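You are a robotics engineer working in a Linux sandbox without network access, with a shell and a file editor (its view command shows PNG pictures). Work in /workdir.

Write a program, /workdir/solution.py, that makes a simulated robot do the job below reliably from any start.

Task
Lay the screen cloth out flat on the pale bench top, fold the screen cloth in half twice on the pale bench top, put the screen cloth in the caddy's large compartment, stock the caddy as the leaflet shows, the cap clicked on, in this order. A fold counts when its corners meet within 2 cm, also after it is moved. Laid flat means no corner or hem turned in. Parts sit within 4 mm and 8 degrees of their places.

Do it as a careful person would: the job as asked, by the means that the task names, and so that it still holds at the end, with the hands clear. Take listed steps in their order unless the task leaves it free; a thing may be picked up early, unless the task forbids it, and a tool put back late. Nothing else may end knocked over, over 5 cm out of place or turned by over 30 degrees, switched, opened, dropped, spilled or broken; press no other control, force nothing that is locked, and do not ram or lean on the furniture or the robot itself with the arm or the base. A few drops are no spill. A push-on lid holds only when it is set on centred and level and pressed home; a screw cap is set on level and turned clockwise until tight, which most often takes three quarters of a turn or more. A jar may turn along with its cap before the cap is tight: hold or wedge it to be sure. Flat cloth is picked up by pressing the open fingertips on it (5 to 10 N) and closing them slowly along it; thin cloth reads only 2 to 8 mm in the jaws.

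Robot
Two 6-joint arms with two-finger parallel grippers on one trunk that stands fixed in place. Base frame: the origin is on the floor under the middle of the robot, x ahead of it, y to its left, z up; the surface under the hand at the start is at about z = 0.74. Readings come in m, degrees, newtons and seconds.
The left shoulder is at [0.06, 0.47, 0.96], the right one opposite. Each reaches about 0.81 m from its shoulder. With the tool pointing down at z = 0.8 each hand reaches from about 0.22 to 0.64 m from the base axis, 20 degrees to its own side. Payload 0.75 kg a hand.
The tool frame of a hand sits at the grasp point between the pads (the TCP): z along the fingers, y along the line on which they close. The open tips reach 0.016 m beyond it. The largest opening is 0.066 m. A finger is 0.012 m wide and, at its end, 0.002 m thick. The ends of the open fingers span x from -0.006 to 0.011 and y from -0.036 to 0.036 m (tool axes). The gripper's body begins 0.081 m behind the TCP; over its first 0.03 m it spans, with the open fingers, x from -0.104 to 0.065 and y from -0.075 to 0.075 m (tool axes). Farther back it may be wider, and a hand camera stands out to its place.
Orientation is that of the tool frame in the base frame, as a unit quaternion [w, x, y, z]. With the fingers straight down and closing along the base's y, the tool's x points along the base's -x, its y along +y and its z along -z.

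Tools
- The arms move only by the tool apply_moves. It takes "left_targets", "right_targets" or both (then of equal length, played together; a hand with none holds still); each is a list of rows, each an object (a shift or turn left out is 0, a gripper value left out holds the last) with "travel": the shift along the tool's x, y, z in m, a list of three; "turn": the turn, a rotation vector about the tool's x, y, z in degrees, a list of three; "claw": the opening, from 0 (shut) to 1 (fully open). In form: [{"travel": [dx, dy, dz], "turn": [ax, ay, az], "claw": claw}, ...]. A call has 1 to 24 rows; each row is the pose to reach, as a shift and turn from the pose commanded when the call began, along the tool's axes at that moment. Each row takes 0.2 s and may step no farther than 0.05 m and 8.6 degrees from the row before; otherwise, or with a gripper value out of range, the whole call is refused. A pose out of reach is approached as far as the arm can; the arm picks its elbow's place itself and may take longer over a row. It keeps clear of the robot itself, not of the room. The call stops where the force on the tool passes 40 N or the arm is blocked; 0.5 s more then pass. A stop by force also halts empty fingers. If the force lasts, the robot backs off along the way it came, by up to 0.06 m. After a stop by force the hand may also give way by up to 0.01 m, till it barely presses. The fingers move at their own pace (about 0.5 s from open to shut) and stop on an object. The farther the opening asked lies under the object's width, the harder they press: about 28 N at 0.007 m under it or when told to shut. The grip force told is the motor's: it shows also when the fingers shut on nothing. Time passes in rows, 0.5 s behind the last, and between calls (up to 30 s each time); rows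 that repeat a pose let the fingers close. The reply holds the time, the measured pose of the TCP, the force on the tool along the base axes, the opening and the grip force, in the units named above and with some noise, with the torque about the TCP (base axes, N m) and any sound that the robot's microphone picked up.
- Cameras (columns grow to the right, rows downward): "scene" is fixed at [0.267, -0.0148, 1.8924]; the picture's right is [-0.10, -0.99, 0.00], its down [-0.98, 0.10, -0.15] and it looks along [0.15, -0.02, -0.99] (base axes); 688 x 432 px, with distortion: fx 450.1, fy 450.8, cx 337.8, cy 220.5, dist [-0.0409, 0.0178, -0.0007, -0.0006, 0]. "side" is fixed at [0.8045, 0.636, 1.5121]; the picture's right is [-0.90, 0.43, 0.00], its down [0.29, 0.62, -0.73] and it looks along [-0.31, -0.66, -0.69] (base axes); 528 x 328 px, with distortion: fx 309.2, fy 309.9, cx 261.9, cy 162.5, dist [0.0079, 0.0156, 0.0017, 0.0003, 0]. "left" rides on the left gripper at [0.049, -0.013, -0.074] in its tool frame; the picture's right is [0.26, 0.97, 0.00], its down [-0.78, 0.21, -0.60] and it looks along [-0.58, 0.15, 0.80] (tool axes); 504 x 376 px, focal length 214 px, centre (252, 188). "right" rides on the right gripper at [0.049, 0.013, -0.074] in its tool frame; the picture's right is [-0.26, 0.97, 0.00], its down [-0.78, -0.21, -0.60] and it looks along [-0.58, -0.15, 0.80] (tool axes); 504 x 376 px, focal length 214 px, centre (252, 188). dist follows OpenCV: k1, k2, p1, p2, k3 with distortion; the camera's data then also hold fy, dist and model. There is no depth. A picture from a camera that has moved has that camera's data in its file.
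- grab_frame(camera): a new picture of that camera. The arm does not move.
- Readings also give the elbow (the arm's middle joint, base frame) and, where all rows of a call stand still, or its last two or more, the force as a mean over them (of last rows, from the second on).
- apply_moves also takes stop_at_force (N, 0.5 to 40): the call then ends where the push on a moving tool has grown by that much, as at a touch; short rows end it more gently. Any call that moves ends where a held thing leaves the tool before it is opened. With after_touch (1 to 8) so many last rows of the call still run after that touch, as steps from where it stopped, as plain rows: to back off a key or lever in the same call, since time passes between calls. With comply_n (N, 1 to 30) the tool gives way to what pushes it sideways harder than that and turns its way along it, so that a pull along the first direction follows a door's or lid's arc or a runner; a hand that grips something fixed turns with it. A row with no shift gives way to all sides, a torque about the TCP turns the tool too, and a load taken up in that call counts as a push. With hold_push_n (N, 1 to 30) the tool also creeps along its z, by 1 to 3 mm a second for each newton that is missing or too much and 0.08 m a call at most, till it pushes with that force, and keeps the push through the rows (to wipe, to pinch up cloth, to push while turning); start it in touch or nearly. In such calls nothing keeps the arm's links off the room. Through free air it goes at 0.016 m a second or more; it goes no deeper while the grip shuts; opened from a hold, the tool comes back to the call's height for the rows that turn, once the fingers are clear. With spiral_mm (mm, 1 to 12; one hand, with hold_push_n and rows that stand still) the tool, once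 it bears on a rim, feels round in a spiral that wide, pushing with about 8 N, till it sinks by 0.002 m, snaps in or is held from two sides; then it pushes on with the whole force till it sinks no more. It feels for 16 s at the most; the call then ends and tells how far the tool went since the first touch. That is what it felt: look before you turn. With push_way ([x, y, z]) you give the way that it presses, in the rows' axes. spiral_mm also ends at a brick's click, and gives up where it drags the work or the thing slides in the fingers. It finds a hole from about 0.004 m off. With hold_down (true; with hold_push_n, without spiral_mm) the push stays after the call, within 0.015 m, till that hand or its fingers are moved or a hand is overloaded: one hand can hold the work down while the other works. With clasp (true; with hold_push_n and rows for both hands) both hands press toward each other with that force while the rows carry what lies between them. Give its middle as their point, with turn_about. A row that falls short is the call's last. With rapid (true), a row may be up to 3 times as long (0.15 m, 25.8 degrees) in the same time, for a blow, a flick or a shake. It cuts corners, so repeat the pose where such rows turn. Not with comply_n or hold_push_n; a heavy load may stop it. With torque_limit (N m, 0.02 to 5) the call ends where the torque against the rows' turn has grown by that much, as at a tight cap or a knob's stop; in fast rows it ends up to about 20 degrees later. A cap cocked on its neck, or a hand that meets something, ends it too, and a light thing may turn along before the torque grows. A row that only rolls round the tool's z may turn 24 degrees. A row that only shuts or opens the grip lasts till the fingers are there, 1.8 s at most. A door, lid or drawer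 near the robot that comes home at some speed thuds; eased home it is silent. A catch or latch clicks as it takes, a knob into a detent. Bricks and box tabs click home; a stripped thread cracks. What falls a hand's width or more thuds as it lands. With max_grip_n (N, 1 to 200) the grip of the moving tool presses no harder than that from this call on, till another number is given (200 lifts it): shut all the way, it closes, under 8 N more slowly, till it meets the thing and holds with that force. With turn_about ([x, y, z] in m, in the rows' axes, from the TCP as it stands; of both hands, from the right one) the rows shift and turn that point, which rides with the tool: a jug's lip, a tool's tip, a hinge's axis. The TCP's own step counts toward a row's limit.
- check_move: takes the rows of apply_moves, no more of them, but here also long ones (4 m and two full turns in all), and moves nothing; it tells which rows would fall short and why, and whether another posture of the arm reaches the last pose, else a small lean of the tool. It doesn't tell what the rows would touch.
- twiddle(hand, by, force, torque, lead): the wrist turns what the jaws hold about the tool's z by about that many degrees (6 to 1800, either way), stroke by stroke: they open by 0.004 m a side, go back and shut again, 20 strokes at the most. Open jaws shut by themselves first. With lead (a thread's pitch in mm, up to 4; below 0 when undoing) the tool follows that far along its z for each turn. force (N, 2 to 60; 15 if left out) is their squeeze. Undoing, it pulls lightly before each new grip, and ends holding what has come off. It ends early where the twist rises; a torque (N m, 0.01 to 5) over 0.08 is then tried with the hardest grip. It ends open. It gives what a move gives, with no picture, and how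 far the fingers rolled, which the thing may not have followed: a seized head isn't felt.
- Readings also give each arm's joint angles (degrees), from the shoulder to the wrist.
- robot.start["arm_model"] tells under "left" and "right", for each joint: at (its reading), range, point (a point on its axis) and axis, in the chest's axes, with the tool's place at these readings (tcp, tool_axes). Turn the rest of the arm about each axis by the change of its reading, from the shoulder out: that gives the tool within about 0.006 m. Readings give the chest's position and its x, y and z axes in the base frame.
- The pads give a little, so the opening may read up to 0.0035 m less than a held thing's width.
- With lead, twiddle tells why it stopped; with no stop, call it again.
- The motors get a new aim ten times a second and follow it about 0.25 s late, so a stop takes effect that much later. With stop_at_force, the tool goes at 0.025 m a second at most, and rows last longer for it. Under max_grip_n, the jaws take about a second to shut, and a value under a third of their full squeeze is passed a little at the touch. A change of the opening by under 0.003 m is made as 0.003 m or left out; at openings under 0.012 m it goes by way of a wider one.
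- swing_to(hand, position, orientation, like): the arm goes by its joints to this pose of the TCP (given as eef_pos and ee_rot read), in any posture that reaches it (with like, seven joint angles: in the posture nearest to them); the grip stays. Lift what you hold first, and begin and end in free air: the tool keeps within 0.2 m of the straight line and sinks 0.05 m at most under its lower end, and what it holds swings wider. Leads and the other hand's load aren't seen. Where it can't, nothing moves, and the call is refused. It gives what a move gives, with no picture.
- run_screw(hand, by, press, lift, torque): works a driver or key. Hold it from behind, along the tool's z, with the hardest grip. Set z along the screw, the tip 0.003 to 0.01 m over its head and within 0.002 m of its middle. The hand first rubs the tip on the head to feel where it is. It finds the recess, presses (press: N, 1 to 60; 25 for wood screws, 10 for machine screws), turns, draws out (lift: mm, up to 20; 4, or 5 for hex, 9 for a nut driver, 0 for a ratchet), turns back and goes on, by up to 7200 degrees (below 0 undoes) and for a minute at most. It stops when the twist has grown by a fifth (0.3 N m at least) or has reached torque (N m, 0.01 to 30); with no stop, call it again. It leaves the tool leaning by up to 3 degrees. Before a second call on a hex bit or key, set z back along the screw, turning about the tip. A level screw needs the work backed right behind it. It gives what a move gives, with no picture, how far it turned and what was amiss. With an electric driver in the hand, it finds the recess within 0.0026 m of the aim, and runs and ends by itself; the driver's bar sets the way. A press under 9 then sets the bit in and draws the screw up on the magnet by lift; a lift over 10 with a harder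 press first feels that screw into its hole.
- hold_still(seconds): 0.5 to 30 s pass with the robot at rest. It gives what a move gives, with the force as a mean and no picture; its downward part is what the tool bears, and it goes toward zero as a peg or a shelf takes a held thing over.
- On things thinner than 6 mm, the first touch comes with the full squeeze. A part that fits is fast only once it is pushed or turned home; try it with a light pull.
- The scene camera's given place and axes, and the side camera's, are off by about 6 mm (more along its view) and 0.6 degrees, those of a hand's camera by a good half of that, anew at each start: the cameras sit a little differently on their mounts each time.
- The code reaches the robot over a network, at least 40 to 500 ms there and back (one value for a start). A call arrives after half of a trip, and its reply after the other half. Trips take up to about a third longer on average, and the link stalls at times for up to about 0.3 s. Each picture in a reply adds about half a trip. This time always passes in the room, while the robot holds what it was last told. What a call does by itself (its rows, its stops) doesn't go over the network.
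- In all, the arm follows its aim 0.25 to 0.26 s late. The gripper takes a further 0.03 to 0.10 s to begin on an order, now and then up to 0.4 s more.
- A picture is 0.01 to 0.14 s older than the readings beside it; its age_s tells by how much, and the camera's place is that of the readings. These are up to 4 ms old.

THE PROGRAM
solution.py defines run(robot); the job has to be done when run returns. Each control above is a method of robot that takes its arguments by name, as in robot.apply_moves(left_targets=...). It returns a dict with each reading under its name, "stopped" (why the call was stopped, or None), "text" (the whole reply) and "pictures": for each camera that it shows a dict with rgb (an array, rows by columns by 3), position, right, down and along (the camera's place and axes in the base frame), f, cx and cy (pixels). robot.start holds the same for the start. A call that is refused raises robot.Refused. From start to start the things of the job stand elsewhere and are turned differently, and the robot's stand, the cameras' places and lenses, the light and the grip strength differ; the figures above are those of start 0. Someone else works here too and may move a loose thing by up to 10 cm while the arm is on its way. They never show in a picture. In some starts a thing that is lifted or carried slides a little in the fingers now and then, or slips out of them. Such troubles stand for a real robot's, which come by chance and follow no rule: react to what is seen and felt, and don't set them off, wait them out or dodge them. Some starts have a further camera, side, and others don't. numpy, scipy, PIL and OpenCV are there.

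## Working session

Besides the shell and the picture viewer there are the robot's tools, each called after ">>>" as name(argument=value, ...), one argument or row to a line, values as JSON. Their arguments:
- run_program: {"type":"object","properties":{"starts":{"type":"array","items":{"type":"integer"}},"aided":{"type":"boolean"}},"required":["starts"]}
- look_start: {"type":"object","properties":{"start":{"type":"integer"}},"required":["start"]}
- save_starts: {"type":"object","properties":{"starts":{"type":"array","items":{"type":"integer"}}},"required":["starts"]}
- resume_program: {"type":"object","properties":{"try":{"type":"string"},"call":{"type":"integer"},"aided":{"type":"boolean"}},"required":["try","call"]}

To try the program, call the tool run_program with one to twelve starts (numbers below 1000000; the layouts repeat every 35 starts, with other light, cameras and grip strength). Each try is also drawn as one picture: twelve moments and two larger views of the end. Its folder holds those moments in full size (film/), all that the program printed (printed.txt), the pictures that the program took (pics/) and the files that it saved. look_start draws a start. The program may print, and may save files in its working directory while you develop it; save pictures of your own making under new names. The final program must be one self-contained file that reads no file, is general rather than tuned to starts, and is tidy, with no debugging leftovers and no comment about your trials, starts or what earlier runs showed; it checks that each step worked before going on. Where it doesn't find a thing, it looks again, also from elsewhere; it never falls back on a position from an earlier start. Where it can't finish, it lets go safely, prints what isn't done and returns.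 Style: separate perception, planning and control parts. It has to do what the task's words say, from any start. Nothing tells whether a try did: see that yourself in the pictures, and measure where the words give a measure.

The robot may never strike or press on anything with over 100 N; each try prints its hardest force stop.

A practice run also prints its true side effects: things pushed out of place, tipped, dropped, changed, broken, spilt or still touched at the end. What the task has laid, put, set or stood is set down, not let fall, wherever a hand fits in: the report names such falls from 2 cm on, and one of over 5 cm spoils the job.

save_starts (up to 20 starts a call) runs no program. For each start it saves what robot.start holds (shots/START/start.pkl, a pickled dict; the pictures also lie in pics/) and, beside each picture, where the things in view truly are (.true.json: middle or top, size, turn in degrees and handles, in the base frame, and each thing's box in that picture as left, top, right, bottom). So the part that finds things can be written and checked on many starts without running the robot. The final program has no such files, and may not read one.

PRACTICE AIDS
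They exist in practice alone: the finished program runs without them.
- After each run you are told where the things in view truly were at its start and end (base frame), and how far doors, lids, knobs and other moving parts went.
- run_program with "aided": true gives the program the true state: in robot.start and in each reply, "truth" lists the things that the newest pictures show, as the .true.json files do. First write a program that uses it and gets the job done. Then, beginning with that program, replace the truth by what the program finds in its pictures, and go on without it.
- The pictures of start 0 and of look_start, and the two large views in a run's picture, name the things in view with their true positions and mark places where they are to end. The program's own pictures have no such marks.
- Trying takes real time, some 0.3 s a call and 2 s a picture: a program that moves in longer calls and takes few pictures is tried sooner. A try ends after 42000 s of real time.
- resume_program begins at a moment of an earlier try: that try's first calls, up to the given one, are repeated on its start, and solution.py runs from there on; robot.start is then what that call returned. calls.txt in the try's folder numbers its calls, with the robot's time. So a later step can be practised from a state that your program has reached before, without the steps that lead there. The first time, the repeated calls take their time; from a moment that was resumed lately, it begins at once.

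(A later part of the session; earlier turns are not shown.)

```bash
cd /workdir; wc -l src/*.py; ls dev | tr '\n' ' '; cat src/00_head.py src/10_geometry.py
```

```text
    23 src/00_head.py
   289 src/10_geometry.py
    76 src/20_percept_base.py
   197 src/21_calibration.py
   129 src/22_cloth_view.py
   339 src/23_things_view.py
   142 src/24_bench.py
    84 src/30_plan_base.py
   175 src/31_plan_hands.py
   209 src/32_plan_parts.py
   115 src/33_plan_cloth.py
   262 src/50_control.py
   100 src/51_cloth_skills.py
   217 src/52_part_skills.py
    35 src/60_setup.py
   119 src/62_part_jobs.py
    56 src/63_cloth_jobs.py
  2567 total
a1.py a10.py a11.py a12.py a13.py a14.py a15.py a16.py a17.py a18.py a19.py a2.py a20.py a21.py a3.py a4.py a5.py a6.py a7.py a8.py a9.py build.py c1.py calviews.py data.py dbg.py dry.py e1.py e10.py e11.py e12.py e13.py e14.py e15.py e16.py e17.py e18.py e19.py e2.py e20.py e3.py e30.py e31.py e4.py e5.py e6.py e7.py e8.py e9.py eg.py f0.txt f12.txt fake.py fing.py fit.py kd.py kin.py lag.py lg.sh lib.py lib_old.py m1.py m2.py m3.py m4.py m5.py prof.py r0.txt r12.txt reg.py reg0.pkl reg12.pkl show.py show2.py sum4.py t1.py t2.py t3.py t4.py tcal.py util.py views0.pkl views12.pkl views3.pkl x.py """Spread and fold the screen cloth, put it in the caddy, and stock the caddy.

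The file has five parts: geometry, perception, planning, control and the job.
Lengths are in metres, angles in degrees unless a name or a comment says otherwise.
"""
import copy
import itertools
from dataclasses import dataclass, field, replace

import cv2
import numpy as np
from scipy.ndimage import map_coordinates
from scipy.optimize import brentq, least_squares, minimize
from scipy.spatial.distance import cdist
from scipy.spatial.transform import Rotation

BENCH_Z = 0.74
SIDES = ("left", "right")
UP = np.array([0.0, 0.0, 1.0])


class Trouble(Exception):
    """A step could not be done."""


# ======================================================================================
# Geometry: rotations, the arms' kinematics and the cameras
# ======================================================================================

SHOULDER = {"left": np.array([0.06, 0.47, 0.96]), "right": np.array([0.06, -0.47, 0.96])}
MIRROR = {"left": -1.0, "right": 1.0}
UPPER_ARM, FOREARM, HAND = np.array([0.06, 0.0, 0.3]), 0.3, 0.1997
FINGERS_DOWN = np.diag([-1.0, 1.0, -1.0])
FINGERS_AHEAD = np.array([[0.0, 0.0, 1.0], [0.0, 1.0, 0.0], [-1.0, 0.0, 0.0]])
FULL_OPENING = 0.066
TIP = np.array([0.0035, 0.0, 0.0155])          # midway between the fingertips, in tool axes
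CAMERA_PLACE = {"left": np.array([0.04858, -0.01287, -0.07434]),
                "right": np.array([0.04885, 0.01200, -0.07430])}
CAMERA_AXES = {"left": np.array([[0.2567, -0.7758, -0.5765], [0.9665, 0.2061, 0.1530], [0.0002, -0.5964, 0.8027]]),
               "right": np.array([[-0.2552, -0.7760, -0.5768], [0.9669, -0.2050, -0.1520], [-0.0003, -0.5965, 0.8026]])}


def rot_x(angle):
    c, s = np.cos(np.radians(angle)), np.sin(np.radians(angle))
    return np.array([[1, 0, 0], [0, c, -s], [0, s, c]])


def rot_y(angle):
    c, s = np.cos(np.radians(angle)), np.sin(np.radians(angle))
    return np.array([[c, 0, s], [0, 1, 0], [-s, 0, c]])


def rot_z(angle):
    c, s = np.cos(np.radians(angle)), np.sin(np.radians(angle))
    return np.array([[c, -s, 0], [s, c, 0], [0, 0, 1]])


def turn_matrix(vector):
    """The rotation for a rotation vector in radians."""
    return Rotation.from_rotvec(vector).as_matrix()


def turn_vector(matrix):
    """The rotation vector, in radians, of a rotation."""
    return Rotation.from_matrix(matrix).as_rotvec()


def unit(vector):
    vector = np.asarray(vector, float)
    return vector / (np.linalg.norm(vector, axis=-1, keepdims=True) + 1e-12)


def length(vector):
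    return np.linalg.norm(vector, axis=-1)


def heading(vector):
    return float(np.degrees(np.arctan2(vector[1], vector[0])))


def direction(angle):
    return np.array([np.cos(np.radians(angle)), np.sin(np.radians(angle))])


def wrap(angle, period=360.0):
    return (angle + period / 2) % period - period / 2


def at_height(points, z):
    places = np.asarray(points, float)[..., :2]
    return np.concatenate([places, np.full_like(places[..., :1], z)], -1)


def hand_axes(yaw, lean=0.0):
    """Tool axes with the fingers down, leaning towards the heading yaw, and closing across it."""
    return rot_z(yaw) @ rot_y(-lean) @ FINGERS_DOWN


@dataclass
class Pose:
    place: np.ndarray
    axes: np.ndarray

    def point(self, local):
        return self.place + np.asarray(local) @ self.axes.T

    def local(self, point):
        return (np.asarray(point) - self.place) @ self.axes

    def shifted(self, shift):
        return Pose(self.place + shift, self.axes)

    @property
    def tip(self):
        return self.point(TIP)

    @staticmethod
    def with_tip(tip, axes):
        return Pose(np.asarray(tip) - axes @ TIP, axes)


@dataclass
class Solid:
    """An upright prism on the bench: a rectangle, widened all round by a radius."""
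    middle: np.ndarray
    top: float
    radius: float = 0.0
    half: tuple = (0.0, 0.0)
    yaw: float = 0.0

    def beside(self, points):
        """The distance of points from the prism as seen from above."""
        off = abs((np.asarray(points)[..., :2] - self.middle[:2]) @ rot_z(self.yaw)[:2, :2]) - self.half
        return length(np.maximum(off, 0)) + np.minimum(off.max(-1), 0) - self.radius

    def distance(self, points):
        off = np.stack([self.beside(points), points[..., 2] - self.top], -1)
        return length(np.maximum(off, 0)) + np.minimum(off.max(-1), 0)

    def place(self, local):
        return self.middle[:2] + np.asarray(local) @ rot_z(self.yaw)[:2, :2].T

    def hollow(self, floor, wall=0.003):
        """An open box of this size: its floor and its four walls."""
        x, y = np.array(self.half) - wall / 2
        walls = [((x, 0), (0, y)), ((-x, 0), (0, y)), ((0, y), (x, 0)), ((0, -y), (x, 0))]
        return [replace(self, top=floor)] + [Solid(self.place(at), self.top, wall / 2, half, self.yaw) for at, half in walls]

    def border(self, margin, count=40):
        """Points all round the rectangle, widened by a margin."""
        ways = np.array([direction(angle) for angle in np.linspace(0, 360, count, endpoint=False)])
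        return self.place(ways / abs(ways).max(1, keepdims=True) * np.add(self.half, margin))

    def corners(self):
        return np.array([at_height(self.place(np.multiply(signs, self.half)), z)
                         for signs in itertools.product((-1, 1), repeat=2) for z in (BENCH_Z, self.top)])


def forward(side, joints):
    mirror = MIRROR[side]
    axes = rot_z(mirror * joints[0]) @ rot_y(joints[1])
    place = SHOULDER[side] + axes @ UPPER_ARM
    axes = axes @ rot_y(joints[2] - 90)
    place = place + FOREARM * axes[:, 0]
    axes = axes @ rot_x(mirror * joints[3]) @ rot_y(joints[4]) @ rot_x(mirror * joints[5])
    return Pose(place + HAND * axes[:, 0], axes @ FINGERS_AHEAD)


def inverse(side, pose):
    """Joint angles with the elbow up. Out of reach, the arm is stretched towards the pose."""
    wrist = pose.place - HAND * pose.axes[:, 2] - SHOULDER[side]
    upper = length(UPPER_ARM)
    span = np.clip(length(wrist), 0.05, upper + FOREARM - 1e-6)
    kink = np.degrees(np.arctan2(UPPER_ARM[0], UPPER_ARM[2]))
    rise = np.degrees(np.arctan2(wrist[2], length(wrist[:2])))
    at_shoulder = np.degrees(np.arccos((upper ** 2 + span ** 2 - FOREARM ** 2) / (2 * upper * span)))
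    at_elbow = np.degrees(np.arccos((upper ** 2 + FOREARM ** 2 - span ** 2) / (2 * upper * FOREARM)))
    azimuth, shoulder, elbow = heading(wrist), 90 - kink - rise - at_shoulder, 180 - at_elbow + kink
    m = (rot_z(azimuth) @ rot_y(shoulder + elbow - 90)).T @ pose.axes @ FINGERS_AHEAD.T
    roll, pitch, twist = np.degrees([np.arctan2(m[1, 0], -m[2, 0]), np.arccos(np.clip(m[0, 0], -1, 1)),
                                     np.arctan2(m[0, 1], m[0, 2])])
    mirror = MIRROR[side]
    return np.array([mirror * azimuth, shoulder, elbow, mirror * roll, pitch, mirror * twist])


@dataclass
class ArmErrors:
    """How an arm and its camera truly differ from what the motors read."""
    side: str
    values: np.ndarray = field(default_factory=lambda: np.zeros(18))
    SPREAD = np.r_[2.0, 1.0, 1.0, 4.0, 1.5, 3.0, [0.004] * 3, [0.004] * 3, [0.006] * 3, [0.5] * 3]

    def joint_errors(self, joints):
        offsets, flex = self.values[:6].copy(), self.values[15:18]
        offsets[[1, 2, 4]] += flex * gravity_levers(joints) / [0.4, 0.3, 0.2]
        return offsets

    def true_pose(self, joints):
        return forward(self.side, joints + self.joint_errors(joints)).shifted(self.values[6:9])

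    def motor_angles(self, pose):
        joints = inverse(self.side, pose.shifted(-self.values[6:9]))
        return joints - self.joint_errors(joints)

    def camera_on_hand(self):
        return Pose(CAMERA_PLACE[self.side] + self.values[9:12],
                    turn_matrix(self.values[12:15]) @ CAMERA_AXES[self.side])

    def camera_pose(self, joints):
        hand, mount = self.true_pose(joints), self.camera_on_hand()
        return Pose(hand.point(mount.place), hand.axes @ mount.axes)


def gravity_levers(joints):
    """The levers on which the arm's weight acts at the shoulder, the elbow and the wrist."""
    upper = (rot_y(joints[1]) @ UPPER_ARM)[0]
    fore = FOREARM * np.cos(np.radians(joints[1] + joints[2] - 90))
    hand = HAND * np.cos(np.radians(joints[1] + joints[2] + joints[4] - 90))
    return np.array([upper + 0.65 * fore + 0.25 * hand, fore + 0.4 * hand, hand])


class View:
    """A picture with its camera's lens and pose."""

    def __init__(self, picture):
        self.rgb = np.asarray(picture["rgb"])
        u, _, vt = np.linalg.svd(np.array([picture["right"], picture["down"], picture["along"]], float).T)
        self.pose = Pose(np.array(picture["position"], float), u @ vt)
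        self.focal = np.array([picture["f"], picture.get("fy", picture["f"])], float)
        self.centre = np.array([picture["cx"], picture["cy"]], float) - 0.5
        self.distortion = np.array(picture.get("dist", np.zeros(5)), float)
        self.hidden = np.zeros(self.rgb.shape[:2], bool)
        self.joints = None
        self.cache = {}

    def without(self, mask):
        """The same picture with more of its pixels hidden."""
        view = copy.copy(self)
        view.hidden = self.hidden | mask
        view.cache = {key: self.cache[key] for key in ("tints", "distances") if key in self.cache}
        return view

    def unmasked(self):
        view = self.without(False)
        view.hidden = np.zeros_like(self.hidden)
        return view

    def distort(self, xy):
        if not self.distortion.any():
            return xy
        k1, k2, p1, p2, k3 = self.distortion
        x, y = xy[..., 0], xy[..., 1]
        r2 = x * x + y * y
        k = 1 + r2 * (k1 + r2 * (k2 + r2 * k3))
        return np.stack([x * k + 2 * p1 * x * y + p2 * (r2 + 2 * x * x),
                         y * k + p1 * (r2 + 2 * y * y) + 2 * p2 * x * y], -1)

    def project(self, points, pose=None):
        """Pixels of points; what lies behind the camera lands far outside the picture."""
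        local = (pose or self.pose).local(points)
        xy = local[..., :2] / np.maximum(local[..., 2:], 1e-3)
        pixels = self.distort(np.clip(xy, -1.8, 1.8)) * self.focal + self.centre
        return np.where(local[..., 2:] > 0.01, pixels, -1e3)

    def rays(self, pixels):
        seen = (np.asarray(pixels, float) - self.centre) / self.focal
        xy = seen
        for _ in range(6):
            xy = xy + seen - self.distort(xy)
        return np.concatenate([xy, np.ones_like(xy[..., :1])], -1) @ self.pose.axes.T

    def on_plane(self, pixels, z=BENCH_Z):
        rays = self.rays(pixels)
        return self.pose.place + rays * (z - self.pose.place[2]) / rays[..., 2:]

    def inside(self, pixels, margin=0):
        size = np.array(self.rgb.shape[1::-1])
        return ((pixels >= margin) & (pixels <= size - 1 - margin)).all(-1)


class Grid:
    """A map of part of the bench seen from above: rows run along -x, columns along -y."""

    def __init__(self, low, high, cell):
        self.high, self.cell = np.array(high[:2], float), cell
        self.shape = tuple(np.round((self.high - low[:2]) / cell).astype(int) + 1)
        self.xy = self.place(np.stack(np.indices(self.shape), -1))

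    def place(self, index):
        return self.high - np.asarray(index) * self.cell

    def index(self, place):
        return (self.high - np.asarray(place)[..., :2]) / self.cell

    def pixels(self, view, z=BENCH_Z, pose=None):
        points = at_height(self.xy, z)
        return view.project(points, pose).astype(np.float32)

    def read(self, layer, places):
        return sample(layer, self.index(places)[..., ::-1])


def sample(image, pixels):
    """Interpolated values of a one-channel image at (column, row) positions; 0 outside."""
    pixels = np.asarray(pixels, float)
    flat = pixels.reshape(-1, 2)
    values = map_coordinates(image.astype(np.float32, copy=False), [flat[:, 1], flat[:, 0]], order=1)
    return values.reshape(pixels.shape[:-1])


def remap(image, pixels):
    return cv2.remap(image.astype(np.float32, copy=False), pixels, None, cv2.INTER_LINEAR)
```

```bash
cd /workdir; cat src/50_control.py src/51_cloth_skills.py
```

```text
# ======================================================================================
# Control: soft arms that follow true poses
# ======================================================================================

ROW_TIME, ROWS_PER_CALL = 0.2, 24
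ROW_SHIFT, ROW_TURN = 0.048, 8.2


def quaternion(axes):
    x, y, z, w = Rotation.from_matrix(axes).as_quat()
    return [float(w), float(x), float(y), float(z)]


def eased(count):
    """Shares of a way after each of count rows, with a soft start and stop."""
    t = np.arange(1, count + 1) / count
    return t - 0.6 * np.sin(2 * np.pi * t) / (2 * np.pi)


def rows_needed(start, goal, speed):
    turn = np.degrees(length(turn_vector(start.axes.T @ goal.axes)))
    return int(np.ceil(1.6 * max(length(goal.place - start.place) / (speed * ROW_TIME), turn / 7.0, 0.6)))


def straight(start, goal, speed=0.15, count=None):
    """Poses that take the fingertips along a straight line."""
    turn = turn_vector(start.axes.T @ goal.axes)
    return [Pose.with_tip(start.tip + t * (goal.tip - start.tip), start.axes @ turn_matrix(t * turn))
            for t in eased(count or rows_needed(start, goal, speed))]


def around(side, start, goal, speed=0.2):
    """Poses that take the hand round its shoulder, never twisting the wrist past its stop."""
    def coordinates(pose):
        reach = pose.place - SHOULDER[side]
        axes = rot_z(-heading(reach)) @ pose.axes
        axis = np.cross(-UP, axes[:, 2])
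        lean = unit(axis) * np.arctan2(length(axis), -axes[2, 2])
        twist = heading((turn_matrix(-lean) @ axes @ FINGERS_DOWN)[:, 0])
        return np.r_[heading(reach), length(reach[:2]), reach[2], twist, lean]

    def pose_at(c):
        return Pose(SHOULDER[side] + at_height(c[1] * direction(c[0]), c[2]),
                    rot_z(c[0]) @ turn_matrix(c[4:]) @ rot_z(c[3]) @ FINGERS_DOWN)

    first, change = coordinates(start), coordinates(goal) - coordinates(start)
    fine = [pose_at(first + t * change) for t in np.linspace(0, 1, 9)]
    count = int(np.ceil(sum(rows_needed(a, b, speed) - 0.5 for a, b in zip(fine, fine[1:]))))
    return [pose_at(first + t * change) for t in eased(count)]


class Arm:
    """One arm: its errors, where it was told to be, and where the motors say it is."""

    def __init__(self, side):
        self.side, self.errors = side, ArmErrors(side)
        self.joints = self.command = self.aim = None
        self.way, self.trim = np.ones(6), np.zeros(6)
        self.width = self.opening = FULL_OPENING
        self.force, self.in_step = np.zeros(3), False

    def update(self, reply):
        w, x, y, z = reply[self.side + "_ee_rot"]
        read = Pose(np.array(reply[self.side + "_eef_pos"]), Rotation.from_quat([x, y, z, w]).as_matrix())
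        self.joints, self.width = inverse(self.side, read), reply[self.side + "_gripper_width"]
        self.force = np.array(reply.get(self.side + "_mean force", reply[self.side + "_contact_force"]))

    @property
    def pose(self):
        return self.errors.true_pose(self.joints)

    @property
    def goal(self):
        return self.errors.true_pose(self.aim)

    def lag(self):
        """By how much each joint stays off its command, from weight and from friction."""
        shoulder, elbow, wrist = gravity_levers(self.aim)
        sag = np.array([0, 3.0 * shoulder, 1.6 * elbow, 0, 1.2 * wrist, 0])
        friction = np.array([0.13, 0.17 + 1.7 * shoulder, 0.45, 0.08, 0.2, 0.18])
        return sag - friction * self.way + self.trim

    def command_for(self, pose):
        """Take aim at a true pose and give the pose to command for it."""
        aim = self.errors.motor_angles(pose)
        self.way = np.clip(self.way + (aim - self.aim) / 0.08, -1, 1)
        self.aim = aim
        return forward(self.side, aim - self.lag())

    def lost_command(self):
        """After a stop, the commanded pose is the measured one."""
        self.aim, self.way, self.in_step = self.joints.copy(), np.zeros(6), False
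        self.command = forward(self.side, self.aim)


class Rig:
    """The robot: moves in true poses, and pictures with true camera poses."""

    def __init__(self, robot):
        self.robot, self.arms = robot, {side: Arm(side) for side in SIDES}
        self.scene_pose, self.reply, self.heard = None, None, ""
        self.take(robot.start)
        for arm in self.arms.values():
            arm.lost_command()

    def take(self, reply):
        self.reply, self.heard = reply, self.heard + str(reply.get("heard") or "")
        for arm in self.arms.values():
            arm.update(reply)
        return reply

    @property
    def errors(self):
        return {side: arm.errors for side, arm in self.arms.items()}

    def swing(self, side, pose):
        """Go to a pose through free air; this also makes the commanded pose known exactly."""
        arm = self.arms[side]
        arm.trim, arm.in_step = np.zeros(6), True
        arm.command = arm.command_for(pose)
        reply = self.take(self.robot.swing_to(hand=side, position=arm.command.place.tolist(),
                                              orientation=quaternion(arm.command.axes)))
        if reply["stopped"]:
            arm.lost_command()

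    def play(self, paths, openings=None, **options):
        """Follow a list of true poses with each hand named; openings gives widths, one or one a row."""
        openings = openings or {}
        count = max([len(path) for path in paths.values()] + [np.size(widths) for widths in openings.values()])
        padded = lambda items: list(items) + [items[-1]] * (count - len(items))
        sides = [side for side in SIDES if side in paths or side in openings]
        commands = {side: [self.arms[side].command_for(pose) for pose in padded(paths[side])] if side in paths
                    else [self.arms[side].command] * count for side in sides}
        widths = {side: padded(np.atleast_1d(openings[side])) for side in openings}
        steps, last = [], {side: self.arms[side].command for side in sides}
        for i in range(count):
            pieces = max(self.pieces(last[side], commands[side][i]) for side in sides)
            for k in range(1, pieces + 1):
                steps.append({side: (self.between(last[side], commands[side][i], k / pieces),
                                     widths[side][i] if side in widths else None) for side in sides})
            last = {side: commands[side][i] for side in sides}
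        size = int(np.ceil(len(steps) / np.ceil(len(steps) / ROWS_PER_CALL)))
        for first in range(0, len(steps), size):
            chunk = steps[first:first + size]
            rows = {side + "_targets": [self.row(self.arms[side], *step[side]) for step in chunk] for side in sides}
            reply = self.take(self.robot.apply_moves(**rows, **options))
            for side in sides:
                self.arms[side].command, width = chunk[-1][side]
                if width is not None:
                    self.arms[side].opening = width
                if reply["stopped"]:
                    self.arms[side].lost_command()
            if reply["stopped"]:
                break
        return reply

    @staticmethod
    def pieces(start, goal):
        turn = np.degrees(length(turn_vector(start.axes.T @ goal.axes)))
        return int(max(length(goal.place - start.place) / ROW_SHIFT, turn / ROW_TURN)) + 1

    @staticmethod
    def between(start, goal, share):
        return Pose(start.place + share * (goal.place - start.place),
                    start.axes @ turn_matrix(share * turn_vector(start.axes.T @ goal.axes)))

    @staticmethod
    def row(arm, pose, width):
        row = {"travel": arm.command.local(pose.place).tolist(),
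               "turn": np.degrees(turn_vector(arm.command.axes.T @ pose.axes)).tolist()}
        if width is not None:
            row["claw"] = float(np.clip(width / FULL_OPENING, 0, 1))
        return row

    def move(self, side, *poses, speed=0.15, opening=None, **options):
        """Go straight through the poses, one after the other."""
        stations = [self.arms[side].goal, *poses]
        path = [pose for a, b in zip(stations, stations[1:]) for pose in straight(a, b, speed)]
        return self.play({side: path}, None if opening is None else {side: opening}, **options)

    def glide(self, goals, speed=0.15, openings=None, **options):
        """Take each hand named straight to its goal, all in the same time."""
        count = max(rows_needed(self.arms[side].goal, goal, speed) for side, goal in goals.items())
        return self.play({side: straight(self.arms[side].goal, goal, count=count) for side, goal in goals.items()},
                         openings, **options)

    def travel(self, goals, speed=0.25, openings=None):
        """Take each hand named round its shoulder to its goal, clear of the other arm."""
        paths = transit({side: arm.goal for side, arm in self.arms.items()}, goals, speed)
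        if paths is None:
            for side in SIDES:
                self.play({side: around(side, self.arms[side].goal, stowed(side), speed)})
            paths = transit({side: arm.goal for side, arm in self.arms.items()}, goals, speed)
        if paths is None:
            raise Trouble("the arms are in each other's way")
        return self.play(paths, openings)

    def resume(self, side):
        """After a stop or a move that fell short, make the commanded pose known again."""
        self.swing(side, self.arms[side].pose.shifted(UP * 0.01))

    def withdraw(self, side):
        """Draw the hand back along its fingers to a safe height."""
        arm = self.arms[side]
        if arm.pose.tip[2] < SAFE_Z - 0.018:
            self.move(side, drawn_back(arm.goal))
        if not arm.in_step or length(arm.pose.tip - arm.goal.tip) > 0.006:
            self.resume(side)
            if arm.pose.tip[2] < SAFE_Z - 0.018:
                self.move(side, drawn_back(arm.goal))

    def stow(self, *sides):
        for side in sides:
            self.withdraw(side)
        away = [side for side in sides if length(self.arms[side].goal.place - stowed(side).place) > 0.02]
        if away:
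            self.travel({side: stowed(side) for side in away}, speed=0.3)

    def fetch(self, side, pose, opening):
        """Bring one empty hand to a pose in free air, with the other out of the way."""
        self.stow(*(other for other in SIDES if other != side))
        self.withdraw(side)
        self.travel({side: pose}, openings={side: opening})
        self.withdraw(side)

    def settle(self, side, tolerance=0.001, tries=3):
        """In free air, trim the command until the hand is at its goal."""
        arm = self.arms[side]
        for _ in range(tries):
            if length(arm.pose.tip - arm.goal.tip) < tolerance:
                break
            error = arm.aim - arm.joints
            turned = (error * arm.way < 0) & (abs(error) > 0.1)
            arm.trim -= np.where(turned, 0.0, error * (abs(error) > 0.03))
            arm.way = np.where(turned, np.sign(error), arm.way)
            self.play({side: [arm.goal] * 2})

    def ease_down(self, side, pose):
        """Come down to a pose in free air by small steps, trimming the command after each."""
        arm = self.arms[side]
        for height in (0.007, 0.0035, 0.0):
            self.play({side: straight(arm.goal, pose.shifted(UP * height), speed=0.04) + [pose.shifted(UP * height)]})
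            arm.trim -= np.clip(0.8 * (arm.aim - arm.joints), -0.4, 0.4)

    def grip(self, openings, rows=3, **options):
        """Take the fingers of each hand named to a width, evenly over some rows."""
        widths = {side: np.linspace(self.arms[side].width, width, rows + 1)[1:] for side, width in openings.items()}
        return self.play({}, widths, **options)

    def look(self, camera, frames=1):
        pictures = [self.robot.grab_frame(camera=camera)["pictures"][camera] for _ in range(frames)]
        view = View({**pictures[-1], "rgb": np.mean([picture["rgb"] for picture in pictures], axis=0, dtype=np.float32)})
        if camera in SIDES:
            axes = view.pose.axes @ CAMERA_AXES[camera].T
            view.joints = inverse(camera, Pose(view.pose.place - axes @ CAMERA_PLACE[camera], axes))
            arm = self.arms[camera]
            view.pose, view.hidden = arm.errors.camera_pose(view.joints), finger_mask(view, arm.errors.camera_on_hand(), arm.width)
        elif self.scene_pose is not None:
            view.pose = self.scene_pose
        return view


# ======================================================================================
# Control: pinching, stretching and laying the cloth
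# ======================================================================================

CLOTH_HELD = 0.0009               # shut fingers read less than this when they are empty
LET_GO = 0.032                    # at a smaller opening the cloth clings to the fingers


class Mishap(Exception):
    """Something went wrong that a fresh look and another try may mend."""


def follow(rig, paths, **options):
    """Follow paths with hands that hold the cloth."""
    stopped = rig.play(paths, **options)["stopped"]
    if stopped or any(rig.arms[side].width < CLOTH_HELD for side in paths):
        raise Mishap(f"the cloth is not in the fingers, or the hand was stopped: {stopped}")


def resting_rows(pose, count):
    """Rows that all but stand still, so that the fingers move at the rows' pace."""
    return [pose.shifted(UP * 0.0002 * (row % 2)) for row in range(count)]


def pressing(side, pose, force):
    """The pose to aim at for the soft arm to press its fingertips down with that force; it gives more the farther it reaches."""
    out = at_height(pose.tip - SHOULDER[side], 0)
    return pose.shifted(-UP * (0.001 + 0.0037 * force * (out @ out)) - 0.0006 * force * unit(out))


def pinch(rig, grips, force=6.0, rows=8):
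    """Press the open fingertips on the cloth, close them slowly, and lift a little."""
    over = {side: reaching(rig.arms[side].errors, at_height(grip.place, SAFE_Z), grip.yaw, grip.tilt) for side, grip in grips.items()}
    rig.travel(over, openings={side: grip.opening for side, grip in grips.items()})
    stopped = rig.glide({side: grip.above(0.018) for side, grip in grips.items()}, 0.2, max_grip_n=200)["stopped"]
    if stopped or any(length(rig.arms[side].pose.tip - rig.arms[side].goal.tip) > 0.012 for side in grips):
        raise Mishap("a hand met something on its way to the cloth")
    paths = {side: [grip.above(height) for height in (0.012, 0.007, 0.003, 0.0)] + [pressing(side, grip.above(0), force / 2)]
             + resting_rows(pressing(side, grip.above(0), force), rows + 6) for side, grip in grips.items()}
    stopped = rig.play(paths, {side: np.r_[[grip.opening] * 7, np.linspace(grip.opening, 0, rows + 1)] for side, grip in grips.items()})["stopped"]
    log('pinched', {side: (mm(grip.place), round(grip.yaw), grip.tilt, rig.arms[side].width, mm(rig.arms[side].pose.tip - grip.above(0).tip), round(float(rig.arms[side].force[2]))) for side, grip in grips.items()})  #D
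    if stopped:
        raise Mishap(f"the pinch was stopped: {stopped}")
    follow(rig, {side: straight(rig.arms[side].goal, grip.above(0.035), count=4) for side, grip in grips.items()})


def stretch(rig, key, twists):
    """Draw the hands apart till the cloth between them is taut; give the bar's key then."""
    gap = lambda: length(rig.arms["left"].pose.tip - rig.arms["right"].pose.tip)
    while key[4] < 0.42:
        wider = key + [0, 0, 0, 0, 0.014]
        paths = bar_paths(rig.errors, [key, wider], twists)
        if paths is None:
            break
        follow(rig, paths)
        key = wider
        if key[4] - gap() > 0.006:
            break
    log('taut', mm(gap()), mm(key[4]), [rig.arms[side].width for side in SIDES])  #D
    return np.r_[key[:4], gap() - 0.004]


def smooth_out(rig, outward, rows=8):
    """Open the fingers while they bear lightly on the bench, so that the outer ones draw the ridge out of the cloth."""
    down = {side: pressing(side, Pose.with_tip(at_height(arm.goal.tip, BENCH_Z), arm.goal.axes), TUNE['press'])
            for side, arm in rig.arms.items()}
    rig.glide(down, speed=0.05)
    openings = np.r_[np.linspace(0, 0.04, rows + 1)[1:], 0.04, 0.04]
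    ways = {side: unit(at_height(pose.axes[:, 1], 0)) * np.sign(pose.axes[:2, 1] @ outward) for side, pose in down.items()}
    rig.play({side: [pose.shifted(ways[side] * opening * TUNE['out'] + UP * 0.0002 * (row % 2)) for row, opening in enumerate(np.r_[0, openings[:-1]])] for side, pose in down.items()},
             {side: openings for side in SIDES})


def release(rig, sides):
    """Let go of the cloth and lift the hands clear of it; give the places where they were."""
    places = np.array([rig.arms[side].pose.tip[:2] for side in sides])
    if any(rig.arms[side].opening < LET_GO for side in sides):
        rig.grip({side: LET_GO for side in sides}, rows=2)
    rig.glide({side: rig.arms[side].goal.shifted(UP * 0.05) for side in sides}, speed=0.12)
    return places


def put_down_anyhow(rig, bench):
    """After a mishap, lower whatever of the cloth is still held on to the bench and let go."""
    for side in SIDES:
        if not rig.arms[side].in_step:
            rig.resume(side)
    held = [side for side in SIDES if rig.arms[side].opening < 0.01 and rig.arms[side].width > CLOTH_HELD]
    if len(held) == 1 and rig.arms[held[0]].pose.tip[2] > SAFE_Z:
        arm = rig.arms[held[0]]
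        rig.stow(*(side for side in SIDES if side not in held))
        place = bench.work_area().middle + [-0.05, 0.05 - 0.06 * MIRROR[arm.side]]
        yaw = heading(place - SHOULDER[arm.side][:2])
        rig.travel({arm.side: reaching(arm.errors, at_height(place, arm.pose.tip[2]), yaw)})
        rig.move(arm.side, reaching(arm.errors, at_height(place, BENCH_Z + 0.05), yaw))
    elif held:
        rig.glide({side: rig.arms[side].goal.shifted(UP * min(BENCH_Z + 0.05 - rig.arms[side].goal.tip[2], 0)) for side in held})
    rig.grip({side: 0.05 for side in SIDES}, rows=2)
```

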